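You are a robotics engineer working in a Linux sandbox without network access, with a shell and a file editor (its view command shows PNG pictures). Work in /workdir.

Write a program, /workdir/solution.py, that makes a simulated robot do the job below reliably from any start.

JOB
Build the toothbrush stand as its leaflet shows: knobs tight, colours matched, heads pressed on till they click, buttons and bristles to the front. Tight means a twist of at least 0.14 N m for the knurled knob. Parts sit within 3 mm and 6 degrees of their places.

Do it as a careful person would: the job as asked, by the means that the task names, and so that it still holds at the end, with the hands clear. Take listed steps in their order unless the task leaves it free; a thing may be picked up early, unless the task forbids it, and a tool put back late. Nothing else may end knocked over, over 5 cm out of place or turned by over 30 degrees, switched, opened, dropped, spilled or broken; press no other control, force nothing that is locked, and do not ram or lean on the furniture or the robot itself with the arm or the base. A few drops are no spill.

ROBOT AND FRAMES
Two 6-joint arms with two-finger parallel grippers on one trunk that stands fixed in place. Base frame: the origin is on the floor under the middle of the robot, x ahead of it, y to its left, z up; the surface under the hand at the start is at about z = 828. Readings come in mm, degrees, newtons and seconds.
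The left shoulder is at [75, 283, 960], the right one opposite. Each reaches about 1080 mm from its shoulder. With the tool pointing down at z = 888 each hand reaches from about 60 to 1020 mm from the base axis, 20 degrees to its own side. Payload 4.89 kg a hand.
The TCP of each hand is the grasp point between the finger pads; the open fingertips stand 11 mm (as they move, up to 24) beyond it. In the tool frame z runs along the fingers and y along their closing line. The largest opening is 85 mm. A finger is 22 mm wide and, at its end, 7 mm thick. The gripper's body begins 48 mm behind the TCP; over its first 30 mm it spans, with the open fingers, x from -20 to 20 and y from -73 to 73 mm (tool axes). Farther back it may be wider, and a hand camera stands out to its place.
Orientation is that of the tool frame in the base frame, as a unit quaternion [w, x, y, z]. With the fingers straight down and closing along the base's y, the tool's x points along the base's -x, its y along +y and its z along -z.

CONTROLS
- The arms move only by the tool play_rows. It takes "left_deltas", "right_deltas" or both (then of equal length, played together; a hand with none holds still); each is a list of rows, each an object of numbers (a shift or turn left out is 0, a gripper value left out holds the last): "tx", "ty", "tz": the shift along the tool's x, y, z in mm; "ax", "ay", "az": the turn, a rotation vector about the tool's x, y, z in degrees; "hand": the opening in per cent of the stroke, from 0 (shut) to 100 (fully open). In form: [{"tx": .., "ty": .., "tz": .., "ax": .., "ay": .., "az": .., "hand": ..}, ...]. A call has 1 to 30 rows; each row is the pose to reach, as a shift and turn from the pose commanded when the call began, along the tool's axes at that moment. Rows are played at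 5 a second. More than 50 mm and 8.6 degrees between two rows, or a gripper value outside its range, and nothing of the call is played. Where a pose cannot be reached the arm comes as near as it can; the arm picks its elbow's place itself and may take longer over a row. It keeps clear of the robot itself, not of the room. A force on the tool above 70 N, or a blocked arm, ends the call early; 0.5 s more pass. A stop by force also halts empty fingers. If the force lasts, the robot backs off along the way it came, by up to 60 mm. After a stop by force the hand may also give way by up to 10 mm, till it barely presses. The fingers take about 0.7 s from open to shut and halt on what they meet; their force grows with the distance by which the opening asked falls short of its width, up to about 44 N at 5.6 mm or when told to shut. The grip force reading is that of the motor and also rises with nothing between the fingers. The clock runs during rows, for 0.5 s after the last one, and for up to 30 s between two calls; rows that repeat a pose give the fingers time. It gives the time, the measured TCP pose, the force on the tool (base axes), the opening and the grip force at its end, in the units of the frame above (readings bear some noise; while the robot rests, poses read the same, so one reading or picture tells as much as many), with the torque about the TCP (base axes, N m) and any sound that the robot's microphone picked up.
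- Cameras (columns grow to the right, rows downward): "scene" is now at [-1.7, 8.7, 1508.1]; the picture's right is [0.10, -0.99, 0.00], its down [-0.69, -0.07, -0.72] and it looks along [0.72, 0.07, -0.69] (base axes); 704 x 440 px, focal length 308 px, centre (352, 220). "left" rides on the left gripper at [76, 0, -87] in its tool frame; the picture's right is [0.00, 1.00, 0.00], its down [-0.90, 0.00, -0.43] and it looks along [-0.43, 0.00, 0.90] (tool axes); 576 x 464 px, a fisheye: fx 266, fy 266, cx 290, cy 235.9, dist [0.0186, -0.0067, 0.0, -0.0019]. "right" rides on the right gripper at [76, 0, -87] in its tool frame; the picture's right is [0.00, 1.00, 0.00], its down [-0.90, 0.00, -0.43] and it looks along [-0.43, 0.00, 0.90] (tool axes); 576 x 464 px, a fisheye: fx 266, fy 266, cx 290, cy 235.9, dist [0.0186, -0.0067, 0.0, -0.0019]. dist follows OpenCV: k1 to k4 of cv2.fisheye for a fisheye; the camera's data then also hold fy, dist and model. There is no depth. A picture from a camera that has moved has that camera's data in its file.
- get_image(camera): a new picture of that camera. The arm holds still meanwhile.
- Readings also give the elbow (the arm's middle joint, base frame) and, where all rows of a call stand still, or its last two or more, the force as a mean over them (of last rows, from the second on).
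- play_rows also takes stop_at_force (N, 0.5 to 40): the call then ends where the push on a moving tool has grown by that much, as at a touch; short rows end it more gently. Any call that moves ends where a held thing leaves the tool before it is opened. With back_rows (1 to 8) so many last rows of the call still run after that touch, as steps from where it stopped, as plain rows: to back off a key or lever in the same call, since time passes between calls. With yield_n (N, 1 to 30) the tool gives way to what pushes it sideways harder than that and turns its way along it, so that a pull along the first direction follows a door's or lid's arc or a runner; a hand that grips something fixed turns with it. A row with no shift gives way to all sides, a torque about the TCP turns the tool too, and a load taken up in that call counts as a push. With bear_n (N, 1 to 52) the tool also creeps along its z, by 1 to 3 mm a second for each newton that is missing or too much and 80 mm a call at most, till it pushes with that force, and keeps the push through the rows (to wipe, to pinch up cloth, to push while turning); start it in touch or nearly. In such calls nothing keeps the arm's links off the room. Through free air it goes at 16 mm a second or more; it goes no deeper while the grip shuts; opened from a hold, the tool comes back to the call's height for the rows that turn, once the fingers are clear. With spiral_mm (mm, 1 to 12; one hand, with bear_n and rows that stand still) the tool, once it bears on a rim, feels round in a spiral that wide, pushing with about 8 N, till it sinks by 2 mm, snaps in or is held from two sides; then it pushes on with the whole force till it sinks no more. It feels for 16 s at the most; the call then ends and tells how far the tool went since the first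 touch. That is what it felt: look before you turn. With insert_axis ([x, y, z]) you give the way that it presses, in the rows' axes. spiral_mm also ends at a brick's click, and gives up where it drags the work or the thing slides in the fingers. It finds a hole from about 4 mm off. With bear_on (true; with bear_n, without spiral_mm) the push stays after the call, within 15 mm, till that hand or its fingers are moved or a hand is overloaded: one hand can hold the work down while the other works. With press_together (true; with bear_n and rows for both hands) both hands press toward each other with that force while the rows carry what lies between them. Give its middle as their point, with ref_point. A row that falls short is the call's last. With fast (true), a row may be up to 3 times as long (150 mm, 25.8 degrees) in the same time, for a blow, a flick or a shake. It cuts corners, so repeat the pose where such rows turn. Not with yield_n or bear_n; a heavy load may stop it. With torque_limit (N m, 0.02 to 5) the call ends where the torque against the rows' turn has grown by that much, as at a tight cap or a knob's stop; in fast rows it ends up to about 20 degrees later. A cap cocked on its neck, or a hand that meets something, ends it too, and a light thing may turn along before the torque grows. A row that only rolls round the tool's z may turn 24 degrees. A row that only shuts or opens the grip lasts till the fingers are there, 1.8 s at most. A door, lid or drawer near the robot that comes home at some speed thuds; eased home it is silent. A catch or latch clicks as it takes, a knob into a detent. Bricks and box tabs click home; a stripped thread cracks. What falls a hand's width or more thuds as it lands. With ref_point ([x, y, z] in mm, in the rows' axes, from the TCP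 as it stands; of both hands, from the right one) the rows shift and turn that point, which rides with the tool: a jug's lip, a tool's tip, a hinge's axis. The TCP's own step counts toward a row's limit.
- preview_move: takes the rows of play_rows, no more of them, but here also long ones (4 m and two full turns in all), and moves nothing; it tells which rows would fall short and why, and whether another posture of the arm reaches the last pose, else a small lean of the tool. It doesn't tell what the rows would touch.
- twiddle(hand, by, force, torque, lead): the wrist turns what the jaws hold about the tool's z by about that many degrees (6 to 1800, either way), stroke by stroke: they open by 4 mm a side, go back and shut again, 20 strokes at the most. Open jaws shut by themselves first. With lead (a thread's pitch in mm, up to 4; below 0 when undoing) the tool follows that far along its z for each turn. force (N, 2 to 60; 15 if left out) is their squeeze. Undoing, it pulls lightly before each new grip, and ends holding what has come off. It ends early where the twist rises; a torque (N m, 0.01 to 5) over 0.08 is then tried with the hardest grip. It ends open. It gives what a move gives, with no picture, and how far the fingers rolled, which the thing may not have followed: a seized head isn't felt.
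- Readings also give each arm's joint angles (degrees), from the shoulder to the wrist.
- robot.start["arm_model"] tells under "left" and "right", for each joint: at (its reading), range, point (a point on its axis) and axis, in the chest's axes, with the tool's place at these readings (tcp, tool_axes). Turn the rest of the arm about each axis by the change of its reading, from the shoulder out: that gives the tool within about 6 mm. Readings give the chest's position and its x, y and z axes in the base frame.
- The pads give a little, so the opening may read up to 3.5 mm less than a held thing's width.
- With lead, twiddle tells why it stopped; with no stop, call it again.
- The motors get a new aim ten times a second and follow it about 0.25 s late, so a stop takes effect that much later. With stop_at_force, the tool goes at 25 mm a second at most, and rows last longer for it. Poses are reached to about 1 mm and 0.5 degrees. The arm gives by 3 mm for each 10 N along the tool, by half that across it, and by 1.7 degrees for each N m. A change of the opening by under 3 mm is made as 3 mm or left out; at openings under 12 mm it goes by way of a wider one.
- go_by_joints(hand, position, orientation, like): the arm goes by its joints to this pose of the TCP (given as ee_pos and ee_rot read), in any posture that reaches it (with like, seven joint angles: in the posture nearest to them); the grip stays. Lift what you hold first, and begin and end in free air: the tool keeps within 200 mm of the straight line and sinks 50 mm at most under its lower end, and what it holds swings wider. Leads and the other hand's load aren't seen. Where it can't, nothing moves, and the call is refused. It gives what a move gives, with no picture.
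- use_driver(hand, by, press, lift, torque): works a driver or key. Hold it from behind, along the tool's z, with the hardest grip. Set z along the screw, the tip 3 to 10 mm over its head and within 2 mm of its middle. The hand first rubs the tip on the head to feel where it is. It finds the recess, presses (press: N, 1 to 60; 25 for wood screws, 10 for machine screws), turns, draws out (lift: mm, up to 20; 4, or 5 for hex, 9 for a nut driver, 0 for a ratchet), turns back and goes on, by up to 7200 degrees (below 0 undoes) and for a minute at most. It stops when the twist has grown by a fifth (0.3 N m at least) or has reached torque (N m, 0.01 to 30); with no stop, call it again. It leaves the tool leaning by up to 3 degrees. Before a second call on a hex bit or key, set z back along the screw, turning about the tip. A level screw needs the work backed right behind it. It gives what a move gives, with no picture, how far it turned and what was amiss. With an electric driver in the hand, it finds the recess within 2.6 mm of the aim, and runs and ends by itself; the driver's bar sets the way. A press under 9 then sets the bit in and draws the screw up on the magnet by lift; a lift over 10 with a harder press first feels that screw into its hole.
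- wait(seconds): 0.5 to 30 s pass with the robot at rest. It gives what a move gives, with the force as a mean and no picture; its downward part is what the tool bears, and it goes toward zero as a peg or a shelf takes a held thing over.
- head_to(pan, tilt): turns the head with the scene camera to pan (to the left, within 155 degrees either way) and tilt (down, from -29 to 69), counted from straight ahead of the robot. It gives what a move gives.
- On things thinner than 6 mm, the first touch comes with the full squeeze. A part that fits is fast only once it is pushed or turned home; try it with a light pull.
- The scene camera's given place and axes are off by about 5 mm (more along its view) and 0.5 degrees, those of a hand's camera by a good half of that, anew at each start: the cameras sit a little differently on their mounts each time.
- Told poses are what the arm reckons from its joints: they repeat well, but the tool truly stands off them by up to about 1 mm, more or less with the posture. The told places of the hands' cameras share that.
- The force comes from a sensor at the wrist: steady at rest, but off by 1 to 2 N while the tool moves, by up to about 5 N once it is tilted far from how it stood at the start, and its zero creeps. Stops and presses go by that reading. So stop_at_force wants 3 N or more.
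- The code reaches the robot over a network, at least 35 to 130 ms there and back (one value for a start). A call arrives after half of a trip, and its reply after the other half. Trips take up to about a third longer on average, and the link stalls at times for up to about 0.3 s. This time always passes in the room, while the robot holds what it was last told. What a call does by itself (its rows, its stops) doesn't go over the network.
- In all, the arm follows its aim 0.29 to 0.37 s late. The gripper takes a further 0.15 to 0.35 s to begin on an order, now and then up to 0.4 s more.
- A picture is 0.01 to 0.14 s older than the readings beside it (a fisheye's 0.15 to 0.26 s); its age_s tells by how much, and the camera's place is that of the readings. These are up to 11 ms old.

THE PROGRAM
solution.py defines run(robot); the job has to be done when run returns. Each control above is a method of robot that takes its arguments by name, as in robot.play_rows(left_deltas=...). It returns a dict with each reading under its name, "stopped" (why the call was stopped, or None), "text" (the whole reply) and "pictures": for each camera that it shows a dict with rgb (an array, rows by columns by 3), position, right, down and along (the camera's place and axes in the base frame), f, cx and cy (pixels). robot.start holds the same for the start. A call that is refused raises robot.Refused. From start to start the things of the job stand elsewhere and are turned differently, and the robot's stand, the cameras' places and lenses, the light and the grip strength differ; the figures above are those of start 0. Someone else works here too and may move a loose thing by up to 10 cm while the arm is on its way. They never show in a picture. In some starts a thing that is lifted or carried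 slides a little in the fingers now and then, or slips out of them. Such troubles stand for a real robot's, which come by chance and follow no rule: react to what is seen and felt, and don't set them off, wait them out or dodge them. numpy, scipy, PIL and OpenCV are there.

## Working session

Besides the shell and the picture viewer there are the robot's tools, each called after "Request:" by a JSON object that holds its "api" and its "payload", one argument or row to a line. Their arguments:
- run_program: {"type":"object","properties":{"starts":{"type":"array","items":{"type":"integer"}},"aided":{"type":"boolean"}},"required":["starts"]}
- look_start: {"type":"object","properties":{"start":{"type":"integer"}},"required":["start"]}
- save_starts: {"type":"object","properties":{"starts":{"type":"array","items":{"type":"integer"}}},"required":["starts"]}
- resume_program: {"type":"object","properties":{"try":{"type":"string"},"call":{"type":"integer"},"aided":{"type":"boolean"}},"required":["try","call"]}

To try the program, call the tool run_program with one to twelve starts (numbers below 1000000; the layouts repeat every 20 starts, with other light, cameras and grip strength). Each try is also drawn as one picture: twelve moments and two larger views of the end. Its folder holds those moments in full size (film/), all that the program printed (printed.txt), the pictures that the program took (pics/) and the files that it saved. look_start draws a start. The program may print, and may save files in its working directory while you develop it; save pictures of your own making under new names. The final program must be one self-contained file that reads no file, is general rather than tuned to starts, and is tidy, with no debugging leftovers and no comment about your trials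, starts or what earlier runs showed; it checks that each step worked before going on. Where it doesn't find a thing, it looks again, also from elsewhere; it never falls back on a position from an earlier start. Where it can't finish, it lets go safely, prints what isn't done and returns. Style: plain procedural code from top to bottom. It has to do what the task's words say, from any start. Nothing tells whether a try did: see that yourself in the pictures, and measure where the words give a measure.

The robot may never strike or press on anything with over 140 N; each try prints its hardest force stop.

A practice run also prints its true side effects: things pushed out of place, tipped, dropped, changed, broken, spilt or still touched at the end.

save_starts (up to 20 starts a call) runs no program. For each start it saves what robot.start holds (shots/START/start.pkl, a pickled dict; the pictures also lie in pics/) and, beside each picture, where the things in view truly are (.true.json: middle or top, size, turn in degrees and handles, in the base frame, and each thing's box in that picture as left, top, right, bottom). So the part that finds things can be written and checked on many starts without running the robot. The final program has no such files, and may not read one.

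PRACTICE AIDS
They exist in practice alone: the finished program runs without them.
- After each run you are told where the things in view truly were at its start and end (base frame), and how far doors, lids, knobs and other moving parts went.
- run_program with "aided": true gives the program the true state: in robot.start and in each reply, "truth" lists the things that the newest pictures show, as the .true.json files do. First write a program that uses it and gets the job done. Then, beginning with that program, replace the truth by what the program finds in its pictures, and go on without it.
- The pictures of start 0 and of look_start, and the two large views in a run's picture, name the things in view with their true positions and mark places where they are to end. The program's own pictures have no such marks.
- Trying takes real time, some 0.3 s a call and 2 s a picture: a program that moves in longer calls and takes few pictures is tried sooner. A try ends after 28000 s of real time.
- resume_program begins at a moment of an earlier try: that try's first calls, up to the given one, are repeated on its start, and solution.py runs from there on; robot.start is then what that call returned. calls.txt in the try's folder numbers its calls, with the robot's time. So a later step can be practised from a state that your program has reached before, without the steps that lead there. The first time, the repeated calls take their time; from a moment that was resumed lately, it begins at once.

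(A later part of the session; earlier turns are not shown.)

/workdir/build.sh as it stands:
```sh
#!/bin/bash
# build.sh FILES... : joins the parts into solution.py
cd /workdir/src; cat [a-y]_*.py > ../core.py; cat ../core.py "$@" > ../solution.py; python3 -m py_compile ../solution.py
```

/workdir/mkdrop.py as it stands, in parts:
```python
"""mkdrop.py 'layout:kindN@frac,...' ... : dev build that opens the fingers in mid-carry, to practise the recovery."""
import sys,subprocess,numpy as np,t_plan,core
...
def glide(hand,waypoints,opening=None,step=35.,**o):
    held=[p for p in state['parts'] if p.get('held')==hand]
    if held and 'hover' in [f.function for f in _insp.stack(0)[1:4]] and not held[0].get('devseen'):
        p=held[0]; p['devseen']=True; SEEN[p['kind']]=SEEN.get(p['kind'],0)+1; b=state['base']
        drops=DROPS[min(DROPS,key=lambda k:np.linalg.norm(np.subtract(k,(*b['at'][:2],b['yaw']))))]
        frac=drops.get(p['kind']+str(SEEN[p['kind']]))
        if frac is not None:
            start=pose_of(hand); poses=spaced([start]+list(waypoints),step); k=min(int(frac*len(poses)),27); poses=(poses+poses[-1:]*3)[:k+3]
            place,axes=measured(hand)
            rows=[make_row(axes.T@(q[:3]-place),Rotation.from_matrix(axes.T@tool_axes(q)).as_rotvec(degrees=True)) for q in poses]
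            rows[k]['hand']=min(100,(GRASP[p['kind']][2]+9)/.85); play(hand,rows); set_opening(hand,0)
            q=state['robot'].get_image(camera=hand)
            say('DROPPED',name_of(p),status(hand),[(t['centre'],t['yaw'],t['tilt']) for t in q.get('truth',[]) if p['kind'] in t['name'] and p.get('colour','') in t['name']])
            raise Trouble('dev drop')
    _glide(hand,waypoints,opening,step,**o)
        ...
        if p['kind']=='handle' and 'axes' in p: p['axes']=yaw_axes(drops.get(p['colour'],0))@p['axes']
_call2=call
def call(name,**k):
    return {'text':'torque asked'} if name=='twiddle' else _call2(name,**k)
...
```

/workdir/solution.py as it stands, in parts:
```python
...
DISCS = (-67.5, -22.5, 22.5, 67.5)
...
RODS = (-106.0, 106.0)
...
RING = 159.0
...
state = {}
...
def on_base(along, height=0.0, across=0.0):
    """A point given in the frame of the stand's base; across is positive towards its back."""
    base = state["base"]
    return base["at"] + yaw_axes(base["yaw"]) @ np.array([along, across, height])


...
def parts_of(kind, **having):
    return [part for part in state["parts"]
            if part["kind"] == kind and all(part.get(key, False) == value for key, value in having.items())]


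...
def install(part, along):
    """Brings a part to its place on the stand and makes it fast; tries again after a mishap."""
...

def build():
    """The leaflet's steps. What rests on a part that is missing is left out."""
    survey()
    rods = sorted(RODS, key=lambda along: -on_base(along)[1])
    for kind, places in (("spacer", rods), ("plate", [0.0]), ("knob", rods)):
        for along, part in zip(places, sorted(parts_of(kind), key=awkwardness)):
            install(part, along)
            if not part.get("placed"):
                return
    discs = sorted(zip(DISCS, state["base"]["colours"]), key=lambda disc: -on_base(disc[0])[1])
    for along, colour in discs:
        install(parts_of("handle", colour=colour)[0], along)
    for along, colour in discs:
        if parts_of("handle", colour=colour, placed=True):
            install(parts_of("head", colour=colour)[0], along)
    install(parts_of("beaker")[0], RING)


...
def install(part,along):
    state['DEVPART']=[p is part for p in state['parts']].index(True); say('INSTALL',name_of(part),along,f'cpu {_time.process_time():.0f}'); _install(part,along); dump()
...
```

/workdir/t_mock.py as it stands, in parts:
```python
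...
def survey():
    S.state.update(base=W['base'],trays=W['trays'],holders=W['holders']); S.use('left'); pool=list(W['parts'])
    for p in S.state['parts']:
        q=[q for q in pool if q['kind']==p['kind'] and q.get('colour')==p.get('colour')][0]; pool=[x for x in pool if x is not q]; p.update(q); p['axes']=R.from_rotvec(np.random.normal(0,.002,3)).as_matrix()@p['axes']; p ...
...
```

```bash
cd /workdir; for s in 104 112 113 117; do echo == $s; grep -E "BUG|PRINT|label|RECOVER|examined|  !|twiddle " runs/025_start$s/out.txt | cut -c1-230; done; grep -n -B6 -A32 "RECOVER" runs/025_start104/out.txt | cut -c1-170
```

```text
== 104
 176.7   ! travel the left hand was stopped: stopped in row 6 (left hand): the held thing left the tool; the commanded pose is now the measured one 
 176.7 PRINT Mishap: the left hand was stopped: stopped in row 6 (left hand): the held thing left the tool; the commanded pose is now the measured one
 176.7 RECOVER [860.7, 258.6, 984.6, 87.8, 10.3] F=[0.0, 0.6, 0.2] op=1.2
 214.7  examined True err [0.1, -0.6, 0.8] yaw 0.0 lean 0.5/0 [0.01, -0.0, 1.0]
 367.3     > twiddle ['fingers rolled: 283.0', 'strokes: 4', 'stopped: the twist at the wrist rose to the torque asked for']
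 505.5     > twiddle ['fingers rolled: 278.0', 'strokes: 4', 'stopped: the twist at the wrist rose to the torque asked for']
 546.1  label 0.8 err [0.1, -0.4, 0.6] yaw -0.4 lean 0.0/0 v52
 577.7  label -0.4 err [0.5, -1.1, 0.6] yaw -0.5 lean 0.0/0 v55
 610.7  label -1.8 err [-0.5, -0.9, 0.6] yaw 0.2 lean 0.0/0 v58
 640.3  label 0.2 err [0.1, -0.7, 0.6] yaw 0.1 lean 0.0/0 v61
 794.0 PRINT The stand is built.
== 112
 276.4     > twiddle ['fingers rolled: 277.0', 'strokes: 4', 'stopped: the twist at the wrist rose to the torque asked for']
 390.7     > twiddle ['fingers rolled: 277.0', 'strokes: 4', 'stopped: the twist at the wrist rose to the torque asked for']
 424.1  label 0.6 err [1.0, -0.2, 0.6] yaw 0.5 lean 0.0/0 v40
 452.4  label -0.9 err [0.6, -0.7, 0.6] yaw -1.0 lean 0.0/0 v43
 486.2  label 0.1 err [0.1, -0.0, 0.6] yaw 1.0 lean 0.0/0 v46
 514.4  label 0.4 err [0.3, -0.3, 0.6] yaw 1.1 lean 0.0/0 v49
 654.2 PRINT The stand is built.
== 113
 282.3  examined True err [-1.8, -0.3, -0.3] yaw 110.1 lean 0.0/0 [0.0, 0.0, 1.0]
 454.2     > twiddle ['fingers rolled: 282.0', 'strokes: 4', 'stopped: the twist at the wrist rose to the torque asked for']
 573.9     > twiddle ['fingers rolled: 282.0', 'strokes: 4', 'stopped: the twist at the wrist rose to the torque asked for']
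 609.8  label 2.2 err [-0.1, -0.7, -0.3] yaw -0.4 lean 0.0/0 v48
 639.4  label -0.0 err [0.2, 0.6, -0.3] yaw 0.4 lean 0.0/0 v51
 670.0  label 1.2 err [-0.4, -0.3, -0.3] yaw 0.8 lean 0.0/0 v54
 703.7  label 0.2 err [0.3, -0.1, -0.3] yaw 0.6 lean 0.0/0 v58
 847.6 PRINT The stand is built.
== 117
 286.6     > twiddle ['fingers rolled: 278.0', 'strokes: 4', 'stopped: the twist at the wrist rose to the torque asked for']
 407.0     > twiddle ['fingers rolled: 284.0', 'strokes: 4', 'stopped: the twist at the wrist rose to the torque asked for']
 445.2  label 0.3 err [-0.7, 0.1, 0.2] yaw 1.0 lean 0.0/0 v41
 482.9  label 0.2 err [-0.2, 0.4, 0.2] yaw 0.9 lean 0.0/0 v44
 519.8  label 0.9 err [0.0, -0.3, 0.2] yaw 1.6 lean 0.0/0 v47
 556.1  label 0.6 err [-0.5, 0.0, 0.2] yaw 1.3 lean 0.0/0 v50
 743.6 PRINT The stand is built.
51- 166.9  find plate True [873.0, 252.0, 846.8] err [0.0, 0.0, 0.8] yaw 0.4 lean 0.1/0 0.92(173) v31
52- 166.9  find beaker True [780.3, 155.6, 832.1] err [-0.7, -1.4, 0.6] yaw -82.0 lean 0.0/0 0.73(45) v31
53- 172.8  took True [873.9, 298.8, 869.3, 88.7, 10.0] F=[-0.3, -0.5, 0.2] op=48.0
54- 176.7     > play_rows ['stopped in row 6 (left hand): the held thing left the tool; the commanded pose is now the measured one']
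55- 176.7   ! travel the left hand was stopped: stopped in row 6 (left hand): the held thing left the tool; the commanded pose is now the measured one 
56- 176.7 PRINT Mishap: the left hand was stopped: stopped in row 6 (left hand): the held thing left the tool; the commanded pose is now the measured one
57: 176.7 RECOVER [860.7, 258.6, 984.6, 87.8, 10.3] F=[0.0, 0.6, 0.2] op=1.2
58- 193.9  find plate True [874.1, 254.2, 846.1] err [0.1, -0.8, 0.1] yaw 0.1 lean 0.7/0 0.87(488) v34
59- 214.7  find plate True [874.1, 254.4, 846.8] err [0.1, -0.6, 0.8] yaw 0.0 lean 0.5/0 0.90(810) v39
60- 214.7  examined True err [0.1, -0.6, 0.8] yaw 0.0 lean 0.5/0 [0.01, -0.0, 1.0]
61- 214.7  plan ('left', [873.0, 327.0, 869.0, 91.0, 10.0], 83, [844.0, -30.0, 906.0], 0)
62- 229.1  took True [872.8, 326.0, 869.3, 91.1, 9.9] F=[-0.6, 0.2, -0.9] op=48.0
63- 235.2  stand True [844.2, -30.1, 850.6] -96.95 1.00(192)
64- 235.2  grip [66.7, 0.1, 34.7] err [-0.3, -0.4, 0.2] yaw 0.1 lean 0.4/0 0.61(93) v40
65- 238.5  poise miss [-0.1, -0.2, 0.2] [853.0, 41.1, 951.0, 83.1, 9.5] F=[-0.3, -0.2, -0.2] op=48.0
66- 239.9  down 3 N left -0.0 [853.7, 40.9, 942.1, 82.9, 9.6] F=[-1.2, 0.1, -0.1] op=48.0
67- 239.9  grip [66.6, 0.1, 34.7] err [-0.2, -0.0, 0.9] yaw 0.0 lean 0.2/0 0.92(141) v41
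68- 241.9  down 4 N left 2.8 [853.5, 40.3, 928.4, 83.0, 9.7] F=[-1.0, 0.3, 1.4] op=48.0
69- 245.1  inspect plate True True [0.6, -0.6, 0.0] err [-0.2, 0.3, 0.6] yaw 0.0 lean 0.6/0 z -0.2 0.93(159) v42
70- 245.1 INSTALL knob -106.0 cpu 13
71- 245.1  plan ('left', [805.0, 270.0, 859.0, -0.0, 0.0], 0, [857.0, 75.0, 919.0], 0)
72- 249.8  find knob True [806.7, 270.1, 832.1] err [0.7, 0.1, 0.1] yaw -170.0 lean 0.0/0 1.00(19) v43
73- 249.8  find beaker True [783.0, 154.8, 832.1] err [2.0, -2.2, 0.6] yaw -82.0 lean 0.0/0 0.64(54) v43
74- 254.3  took True [807.3, 269.4, 859.0, -0.0, -0.1] F=[-1.2, -0.2, 0.1] op=21.1
75- 259.5  stand True [845.1, -30.8, 850.6] -96.94 0.78(142)
76- 259.5  grip [0.6, 0.2, 26.8] err [0.9, -0.2, -0.1] yaw -170.0 lean 0.4/1 0.95(18) v44
77- 260.8  poise miss [-0.2, -0.3, -0.2] [858.7, 74.5, 955.0, 0.0, 0.0] F=[-0.6, 0.1, 0.1] op=21.1
78- 262.2  down 4 N left 7.0 [859.4, 74.5, 949.8, -0.0, -0.2] F=[-0.8, 0.3, -1.1] op=21.7
79- 263.4  stand True [845.7, -30.7, 850.6] -97.07 0.74(134)
80- 263.4  grip [0.6, 0.2, 26.9] err [0.7, -0.3, -0.0] yaw -171.0 lean 0.1/0 0.95(18) v45
81- 264.7  poise miss [0.1, -0.1, -0.9] [859.2, 74.5, 955.9, -0.0, -0.1] F=[-0.8, 0.3, -1.1] op=21.7
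82- 266.2  down 4 N left 2.8 [859.1, 75.2, 945.8, -0.0, -0.0] F=[-0.2, 0.6, 0.9] op=21.7
83- 277.0   roll 310 [859.9, 75.0, 946.2, -164.7, 0.2] F=[1.9, 1.4, -0.2] op=21.7 [0.02, -0.12, -0.01] 17.0
84- 288.5   roll 310 [859.1, 74.7, 945.4, -164.9, 0.0] F=[0.4, 0.3, 0.3] op=21.7 [0.0, -0.11, -0.01] 18.1
85- 299.7   roll 310 [858.4, 74.8, 944.1, -164.7, -0.1] F=[-0.5, 1.6, -0.5] op=21.7 [-0.07, 0.11, -0.01] 16.4
86- 312.0   roll 310 [858.7, 74.9, 942.9, -164.7, -0.1] F=[-0.7, 3.5, -0.3] op=21.7 [0.01, -0.04, -0.03] 16.5
87- 322.9   roll 310 [860.4, 75.3, 942.4, -165.1, 0.2] F=[2.7, 1.0, -0.5] op=21.7 [-0.02, -0.09, -0.02] 18.5
88- 334.1   roll 310 [858.8, 74.9, 941.8, -165.1, -0.0] F=[-0.6, 2.9, 1.0] op=21.7 [0.02, -0.02, -0.03] 18.3
89- 367.3     > twiddle ['fingers rolled: 283.0', 'strokes: 4', 'stopped: the twist at the wrist rose to the torque asked for']
```

```bash
cd /workdir; for f in runs/*/out.txt; do awk -v f=$f '/INSTALL/{p=$0} / took /{t=$0} /> play_rows.*held thing left/{print f; print "   " p; print "   " t; print "   " substr($0,1,90); g=1} /RECOVER/{if(g){print "   " $0; g=0}}' $f; done | cut -c1-150; ls runs | wc -l
```

```text
runs/013_start13/out.txt
     81.7 INSTALL spacer -106.0 cpu 6
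     90.0  took True [632.4, 546.7, 878.3, 0.1, -0.3] F=[0.7, -0.2, 0.1] op=15.9
    110.2     > play_rows ['stops so far: 1, the hardest at 71 N', 'stopped in row 11 (left h
    110.2 RECOVER [665.7, 4.1, 905.6, 14.6, -0.9] F=[0.6, 0.2, 0.3] op=0.0
runs/017_start33/out.txt
    111.6 INSTALL spacer 106.0 cpu 7
    120.5  took True [631.9, 545.3, 878.9, -1.9, 0.2] F=[0.6, 0.9, 0.3] op=15.8
    166.0     > play_rows ['stopped in row 10 (left hand): the held thing left the tool; the 
    175.1 RECOVER [633.2, 553.9, 917.6, -2.0, 0.1] F=[0.7, -0.3, 0.0] op=0.0
runs/022_start88/out.txt
    134.3 INSTALL plate 0.0 cpu 10
    144.8  took True [730.3, 318.8, 869.1, -85.2, 0.2] F=[0.0, 0.3, 0.6] op=47.9
    149.2     > play_rows ['stopped in row 8 (left hand): the held thing left the tool; the c
    149.2 RECOVER [676.3, 207.4, 985.2, -86.2, -0.1] F=[1.1, 0.1, 0.0] op=0.0
runs/023_start95/out.txt
    233.4 INSTALL blue handle -67.5 cpu 14
    247.0  took True [713.4, -321.5, 939.4, -30.3, 0.2] F=[-0.1, -0.3, 1.2] op=25.6
    251.1     > play_rows ['stopped in row 6 (right hand): the held thing left the tool; the 
    251.1 RECOVER [713.5, -320.5, 1109.3, -30.3, -0.2] F=[-0.3, 0.0, 0.1] op=0.0
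runs/025_start104/out.txt
    160.8 INSTALL plate 0.0 cpu 10
    172.8  took True [873.9, 298.8, 869.3, 88.7, 10.0] F=[-0.3, -0.5, 0.2] op=48.0
    176.7     > play_rows ['stopped in row 6 (left hand): the held thing left the tool; the c
    176.7 RECOVER [860.7, 258.6, 984.6, 87.8, 10.3] F=[0.0, 0.6, 0.2] op=1.2
72
```

```bash
cd /workdir; python3 - <<'E'
s=open('mkdrop.py').read()
s=s.replace("k=min(int(frac*len(poses)),27)","k=min(int(frac*len(poses)) if frac<1 else int(frac)-2,27)")
s=s.replace("""_call2=call
""","""def build():
    survey()
    rods = sorted(RODS, key=lambda along: -on_base(along)[1]); ok=True
    for kind, places in (("spacer", rods), ("plate", [0.0]), ("knob", rods)):
        for along, part in zip(places, sorted(parts_of(kind), key=awkwardness)):
            if ok or kind=='spacer':
                install(part, along); ok=ok and (part.get('placed') or kind=='knob')
    discs = sorted(zip(DISCS, state["base"]["colours"]), key=lambda disc: -on_base(disc[0])[1])
    for along, colour in discs[:2]:
        if ok: install(parts_of("handle", colour=colour)[0], along)
    install(parts_of("beaker")[0], RING)
_call2=call
""")
open('mkdrop2.py','w').write(s)
E
python3 mkdrop2.py '7:spacer1@6,spacer2@8,knob1@6,knob2@8,handle1@7,handle2@9,beaker1@7' '9:spacer1@7,spacer2@6,knob1@7,knob2@6,handle1@8,handle2@10,beaker1@6' '10:spacer1@8,spacer2@7,knob1@8,knob2@7,handle1@9,handle2@6,beaker1@8' '11:spacer1@6,spacer2@9,knob1@6,knob2@9,handle1@10,handle2@8,beaker1@9'; tail -42 solution.py | head -20; python3 t_mock.py 7 0.0 2>&1 | tail -3; grep -c BUG /tmp/mock/out.txt; rm -f out.txt
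```

```text
_run=run
def run(robot):
    try: _run(robot); say('END')
    finally: dump()

DROPS={(657, 64, -95): {'spacer1': 6.0, 'spacer2': 8.0, 'knob1': 6.0, 'knob2': 8.0, 'handle1': 7.0, 'handle2': 9.0, 'beaker1': 7.0}, (679, 68, -91): {'spacer1': 7.0, 'spacer2': 6.0, 'knob1': 7.0, 'knob2': 6.0, 'handle1': 8.0, 'handle2': 10.0, 'beaker1': 6.0}, (697, 124, -90): {'spacer1': 8.0, 'spacer2': 7.0, 'knob1': 8.0, 'knob2': 7.0, 'handle1': 9.0, 'handle2': 6.0, 'beaker1': 8.0}, (776, 5, -92): {'spacer1': 6.0, 'spacer2': 9.0, 'knob1': 6.0, 'knob2': 9.0, 'handle1': 10.0, 'handle2': 8.0, 'beaker1': 9.0}}
SEEN={}
_glide=glide
def glide(hand,waypoints,opening=None,step=35.,**o):
    held=[p for p in state['parts'] if p.get('held')==hand]
    if held and 'hover' in [f.function for f in _insp.stack(0)[1:4]] and not held[0].get('devseen'):
        p=held[0]; p['devseen']=True; SEEN[p['kind']]=SEEN.get(p['kind'],0)+1; b=state['base']
        drops=DROPS[min(DROPS,key=lambda k:np.linalg.norm(np.subtract(k,(*b['at'][:2],b['yaw']))))]
        frac=drops.get(p['kind']+str(SEEN[p['kind']]))
        if frac is not None:
            start=pose_of(hand); poses=spaced([start]+list(waypoints),step); k=min(int(frac*len(poses)) if frac<1 else int(frac)-2,27); poses=(poses+poses[-1:]*3)[:k+3]
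            place,axes=measured(hand)
            rows=[make_row(axes.T@(q[:3]-place),Rotation.from_matrix(axes.T@tool_axes(q)).as_rotvec(degrees=True)) for q in poses]
            rows[k]['hand']=min(100,(GRASP[p['kind']][2]+9)/.85); play(hand,rows); set_opening(hand,0)
            q=state['robot'].get_image(camera=hand)
Mishap: dev drop
Mishap: dev drop
Not done: green handle, orange handle, blue head, pink head, green head, orange head
0/workdir/mkdrop2.py:46: SyntaxWarning: invalid escape sequence '\*'
  subprocess.run('./build.sh dev.txt z_drop.py && sed -i "s/turned + sweep < 5.3 \* 360/turned < 300/" solution.py',shell=True)
```

Request:
{"api": "run_program", "payload": {
  "starts": [107,109,110,111],
  "aided": true
}}

```text
start 107: the program ran to its end; ended at 1048 s after 497 calls; force stops 0; side effects: none; picture: runs/026_start107/film.png
truly, at the start (base frame, mm): toothbrush stand base middle [654.0, 28.0, 876.0], turned -95.0 degrees; spacer tube middle [655.0, 314.0, 859.0], turned 103.0 degrees; spacer tube middle [612.0, 459.0, 859.0], turned 119.0 degrees; bamboo rack plate middle [728.0, 347.0, 850.0], turned -93.0 degrees; rinsing beaker middle [600.0, 257.0, 874.0], turned 23.0 degrees; blue brush handle middle [726.0, -324.0, 907.0], turned -89.0 degrees; pink brush handle middle [724.0, -200.0, 907.0], turned -89.0 degrees; green brush handle middle [727.0, -386.0, 907.0], turned -89.0 degrees; orange brush handle middle [725.0, -262.0, 907.0], turned -89.0 degrees; knurled knob middle [619.0, 391.0, 841.0], turned -164.0 degrees; knurled knob middle [669.0, 399.0, 841.0], turned 5.0 degrees; blue brush head middle [628.0, -263.0, 866.0], turned -89.0 degrees; pink brush head middle [630.0, -387.0, 866.0], turned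 -89.0 degrees; green brush head middle [627.0, -201.0, 866.0], turned -89.0 degrees; orange brush head middle [629.0, -325.0, 866.0], turned -89.0 degrees; stand parts tray middle [663.0, 350.0, 837.0], turned -93.0 degrees
truly, at the end (base frame, mm): toothbrush stand base middle [654.0, 28.0, 876.0], turned -95.0 degrees; spacer tube middle [665.0, 196.0, 854.0], turned 139.0 degrees; spacer tube middle [649.0, -42.0, 877.0], turned 105.0 degrees; bamboo rack plate middle [728.0, 347.0, 850.0], turned -93.0 degrees; rinsing beaker middle [551.0, 60.0, 28.0], turned 96.0 degrees; blue brush handle middle [736.0, -326.0, 907.0], turned -90.0 degrees; pink brush handle middle [736.0, -202.0, 907.0], turned -90.0 degrees; green brush handle middle [736.0, -388.0, 907.0], turned -90.0 degrees; orange brush handle middle [736.0, -264.0, 907.0], turned -90.0 degrees; knurled knob middle [619.0, 391.0, 841.0], turned -164.0 degrees; knurled knob middle [669.0, 399.0, 841.0], turned 5.0 degrees; blue brush head middle [639.0, -264.0, 866.0], turned -90.0 degrees; pink brush head middle [639.0, -388.0, 866.0], turned -90.0 degrees; green brush head middle [639.0, -202.0, 866.0], turned -90.0 degrees; orange brush head middle [639.0, -326.0, 866.0], turned -90.0 degrees; stand parts tray middle [663.0, 350.0, 837.0], turned -93.0 degrees
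truly, parts that move: ultraviolet box lid turns from 0 (shut) to 100 (open) degrees: -0 at the start, -0 to -0 on the way, -0 at the end; ultraviolet box start button slides from 0 (shut) to 3 (open) mm: -0 at the start, -0 to -0 on the way, -0 at the end
Mishap: dev drop
Mishap: the fingers missed the spacer
Mishap: the fingers missed the spacer
Mishap: the fingers missed the spacer
Mishap: there is no way to take the spacer
Mishap: there is no way to take the spacer
Mishap: the right hand was stopped: stopped in row 5 (right hand): the force on the tool changed by as much as was asked; the commanded pose now lies on the row's line, as far along as the tool got
Mishap: dev drop
Mishap: dev drop
Not done: spacer, plate, knob, knob, blue handle, pink handle, green handle, orange handle, blue head, pink head, green head, orange head, beaker

start 109: the program ran to its end; ended at 1135 s after 543 calls; force stops 0; side effects: tb spacer0 on the floor; picture: runs/026_start109/film.png
truly, at the start (base frame, mm): toothbrush stand base middle [678.0, 32.0, 876.0], turned -91.0 degrees; spacer tube middle [674.0, 419.0, 859.0], turned 31.0 degrees; spacer tube middle [626.0, 422.0, 859.0], turned -143.0 degrees; bamboo rack plate middle [779.0, 350.0, 850.0], turned -90.0 degrees; rinsing beaker middle [666.0, 314.0, 874.0], turned -9.0 degrees; blue brush handle middle [743.0, -330.0, 907.0], turned -89.0 degrees; pink brush handle middle [740.0, -206.0, 907.0], turned -89.0 degrees; green brush handle middle [744.0, -392.0, 907.0], turned -89.0 degrees; orange brush handle middle [741.0, -268.0, 907.0], turned -89.0 degrees; knurled knob middle [659.0, 380.0, 841.0], turned -90.0 degrees; knurled knob middle [714.0, 380.0, 841.0], turned -90.0 degrees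; blue brush head middle [644.0, -270.0, 866.0], turned -89.0 degrees; pink brush head middle [648.0, -394.0, 866.0], turned -89.0 degrees; green brush head middle [643.0, -208.0, 866.0], turned -89.0 degrees; orange brush head middle [646.0, -332.0, 866.0], turned -89.0 degrees; toothbrush tray middle [692.0, -300.0, 841.0], turned -89.0 degrees
truly, at the end (base frame, mm): toothbrush stand base middle [678.0, 32.0, 876.0], turned -91.0 degrees; spacer tube middle [677.0, -38.0, 877.0], turned -122.0 degrees; bamboo rack plate middle [822.0, 351.0, 843.0], turned -79.0 degrees; rinsing beaker middle [676.0, -91.0, 892.0], turned 40.0 degrees; blue brush handle middle [754.0, -329.0, 907.0], turned -88.0 degrees; pink brush handle middle [750.0, -205.0, 907.0], turned -88.0 degrees; green brush handle middle [756.0, -391.0, 907.0], turned -88.0 degrees; orange brush handle middle [752.0, -267.0, 907.0], turned -88.0 degrees; knurled knob middle [661.0, 380.0, 841.0], turned -90.0 degrees; knurled knob middle [714.0, 380.0, 841.0], turned -90.0 degrees; blue brush head middle [655.0, -270.0, 866.0], turned -88.0 degrees; pink brush head middle [659.0, -394.0, 866.0], turned -88.0 degrees; green brush head middle [653.0, -208.0, 866.0], turned -88.0 degrees; orange brush head middle [657.0, -332.0, 866.0], turned -88.0 degrees
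truly, parts that move: ultraviolet box lid turns from 0 (shut) to 100 (open) degrees: -0 at the start, -0 to -0 on the way, -0 at the end; ultraviolet box start button slides from 0 (shut) to 3 (open) mm: -0 at the start, -0 to -0 on the way, -0 at the end
Mishap: dev drop
Mishap: there is no way to take the spacer
Mishap: the fingers missed the spacer
Mishap: the fingers missed the spacer
Mishap: the fingers missed the spacer
Mishap: there is no way to take the spacer
Mishap: there is no way to take the spacer
Mishap: there is no way to take the spacer
Mishap: dev drop
Mishap: dev drop
Not done: spacer, plate, knob, knob, blue handle, pink handle, green handle, orange handle, blue head, pink head, green head, orange head

start 110: the program ran to its end; ended at 2497 s after 1141 calls; force stops 0; side effects: cell1 tipped; cell2 tipped; tb pink on the floor; cell1 was pushed out of place; cell2 was pushed out of place; tb pink was dropped, not set down; picture: runs/026_start110/film.png
truly, at the start (base frame, mm): toothbrush stand base middle [697.0, 88.0, 876.0], turned -90.0 degrees; spacer tube middle [624.0, 465.0, 859.0], turned -120.0 degrees; spacer tube middle [716.0, 520.0, 859.0], turned 86.0 degrees; bamboo rack plate middle [775.0, 403.0, 850.0], turned -90.0 degrees; rinsing beaker middle [679.0, 312.0, 874.0], turned 40.0 degrees; blue brush handle middle [762.0, -291.0, 907.0], turned -95.0 degrees; pink brush handle middle [773.0, -167.0, 907.0], turned -95.0 degrees; green brush handle middle [757.0, -353.0, 907.0], turned -95.0 degrees; orange brush handle middle [768.0, -229.0, 907.0], turned -95.0 degrees; knurled knob middle [655.0, 432.0, 841.0], turned -90.0 degrees; knurled knob middle [710.0, 433.0, 841.0], turned -90.0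 degrees; blue brush head middle [671.0, -221.0, 866.0], turned -95.0 degrees; pink brush head middle [661.0, -345.0, 866.0], turned -95.0 degrees; green brush head middle [676.0, -159.0, 866.0], turned -95.0 degrees; orange brush head middle [666.0, -283.0, 866.0], turned -95.0 degrees; toothbrush tray middle [715.0, -256.0, 841.0], turned -95.0 degrees
truly, at the end (base frame, mm): toothbrush stand base middle [697.0, 88.0, 876.0], turned -90.0 degrees; spacer tube middle [698.0, 230.0, 877.0], turned 89.0 degrees; spacer tube middle [697.0, 18.0, 877.0], turned 89.0 degrees; bamboo rack plate middle [698.0, 124.0, 909.0], turned -90.0 degrees; blue brush handle middle [772.0, -201.0, 849.0], turned -96.0 degrees; pink brush handle middle [524.0, 55.0, 13.0], turned 114.0 degrees; green brush handle middle [758.0, -353.0, 907.0], turned -95.0 degrees; orange brush handle middle [768.0, -229.0, 907.0], turned -93.0 degrees; knurled knob middle [671.0, 260.0, 839.0], turned 1.0 degrees; knurled knob middle [684.0, 191.0, 861.0], turned 173.0 degrees; blue brush head middle [672.0, -221.0, 866.0], turned -95.0 degrees; pink brush head middle [661.0, -344.0, 866.0], turned -95.0 degrees; green brush head middle [678.0, -159.0, 866.0], turned -95.0 degrees; orange brush head middle [667.0, -283.0, 866.0], turned -95.0 degrees
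truly, parts that move: battery tester test button slides from 0 (shut) to 3 (open) mm: -0 at the start, -0 to -0 on the way, -0 at the end; ultraviolet box lid turns from 0 (shut) to 100 (open) degrees: -0 at the start, -0 to -0 on the way, -0 at the end; ultraviolet box start button slides from 0 (shut) to 3 (open) mm: -0 at the start, -0 to -0 on the way, -0 at the end
p: dev drop
Mishap: dev drop
Mishap: dev drop
Mishap: the left hand was stopped: stopped in row 4 (left hand): the force on the tool changed by as much as was asked; the commanded pose now lies on the row's line, as far along as the tool got
Mishap: the left hand was stopped: stopped in row 5 (left hand): the force on the tool changed by as much as was asked; the commanded pose now lies on the row's line, as far along as the tool got
Mishap: the fingers missed the knob
Mishap: there is no way to take the knob
Mishap: the fingers missed the knob
Mishap: there is no way to take the knob
Mishap: there is no way to take the knob
Mishap: there is no way to take the knob
Mishap: there is no way to take the knob
Mishap: there is no way to take the knob
Mishap: dev drop
Mishap: there is no way to take the knob
Mishap: the left hand was stopped: stopped in row 6 (left hand): the force on the tool changed by as much as was asked; the commanded pose now lies on the row's line, as far along as the tool got
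Mishap: the left hand was stopped: stopped in row 3 (left hand): the force on the tool changed by as much as was asked; the commanded pose now lies on the row's line, as far along as the tool got
Mishap: the left hand was stopped: stopped in row 3 (left hand): the force on the tool changed by as much as was asked; the commanded pose now lies on the row's line, as far along as the tool got
Mishap: the left hand was stopped: stopped in row 5 (left hand): the force on the tool changed by as much as was asked; the commanded pose now lies on the row's line, as far along as the tool got
Mishap: the fingers missed the knob
Mishap: the left hand was stopped: stopped in row 5 (left hand): the force on the tool changed by as much as was asked; the commanded pose now lies on the row's line, as far along as the tool got
Mishap: the left hand was stopped: stopped in row 3 (left hand): the force on the tool changed by as much as was asked; the commanded pose now lies on the row's line, as far along as the tool got
Mishap: the left hand was stopped: stopped in row 5 (left hand): the force on the tool changed by as much as was asked; the commanded pose now lies on the row's line, as far along as the tool got
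Mishap: dev drop
Mishap: there is no way to take the blue handle
Mishap: there is no way to take the blue handle
Mishap: dev drop
Mishap: dev drop
Not done: knob, knob, blue handle, pink handle, green handle, orange handle, blue head, pink head, green head, orange head, beaker

start 111: the program ran to its end; ended at 1294 s after 621 calls; force stops 0; side effects: cell2 tipped; cell2 on the floor; cell2 was pushed out of place; picture: runs/026_start111/film.png
truly, at the start (base frame, mm): toothbrush stand base middle [775.0, -31.0, 876.0], turned -92.0 degrees; spacer tube middle [680.0, 395.0, 859.0], turned -86.0 degrees; spacer tube middle [730.0, 406.0, 859.0], turned 13.0 degrees; bamboo rack plate middle [826.0, 289.0, 850.0], turned -94.0 degrees; rinsing beaker middle [726.0, 232.0, 874.0], turned -94.0 degrees; blue brush handle middle [811.0, -399.0, 907.0], turned -90.0 degrees; pink brush handle middle [812.0, -275.0, 907.0], turned -90.0 degrees; green brush handle middle [811.0, -461.0, 907.0], turned -90.0 degrees; orange brush handle middle [811.0, -337.0, 907.0], turned -90.0 degrees; knurled knob middle [709.0, 328.0, 841.0], turned -94.0 degrees; knurled knob middle [764.0, 324.0, 841.0], turned -94.0 degrees; blue brush head middle [714.0, -336.0, 866.0], turned -90.0 degrees; pink brush head middle [714.0, -460.0, 866.0], turned -90.0 degrees; green brush head middle [715.0, -274.0, 866.0], turned -90.0 degrees; orange brush head middle [714.0, -398.0, 866.0], turned -90.0 degrees; stand parts tray middle [761.0, 294.0, 837.0], turned -94.0 degrees
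truly, at the end (base frame, mm): toothbrush stand base middle [775.0, -31.0, 876.0], turned -92.0 degrees; spacer tube middle [694.0, 318.0, 840.0], turned 31.0 degrees; bamboo rack plate middle [826.0, 289.0, 850.0], turned -94.0 degrees; rinsing beaker middle [771.0, -152.0, 892.0], turned -91.0 degrees; blue brush handle middle [811.0, -399.0, 907.0], turned -90.0 degrees; pink brush handle middle [812.0, -275.0, 907.0], turned -90.0 degrees; green brush handle middle [811.0, -461.0, 907.0], turned -90.0 degrees; orange brush handle middle [811.0, -337.0, 907.0], turned -90.0 degrees; knurled knob middle [709.0, 329.0, 841.0], turned -96.0 degrees; knurled knob middle [764.0, 324.0, 841.0], turned -94.0 degrees; blue brush head middle [714.0, -336.0, 866.0], turned -90.0 degrees; pink brush head middle [714.0, -460.0, 866.0], turned -90.0 degrees; green brush head middle [715.0, -274.0, 866.0], turned -90.0 degrees; orange brush head middle [714.0, -398.0, 866.0], turned -90.0 degrees
truly, parts that move: ultraviolet box lid turns from 0 (shut) to 100 (open) degrees: -0 at the start, -0 to -0 on the way, -0 at the end; ultraviolet box start button slides from 0 (shut) to 3 (open) mm: -0 at the start, -0 to -0 on the way, -0 at the end
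Mishap: dev drop
Mishap: there is no way to take the spacer
Mishap: there is no way to take the spacer
Mishap: dev drop
Mishap: there is no way to take the spacer
Mishap: there is no way to take the spacer
Mishap: the spacer does not go into its place
Mishap: the spacer is not where it was
Mishap: dev drop
Mishap: the fingers missed the beaker
Not done: spacer, spacer, plate, knob, knob, blue handle, pink handle, green handle, orange handle, blue head, pink head, green head, orange head
```

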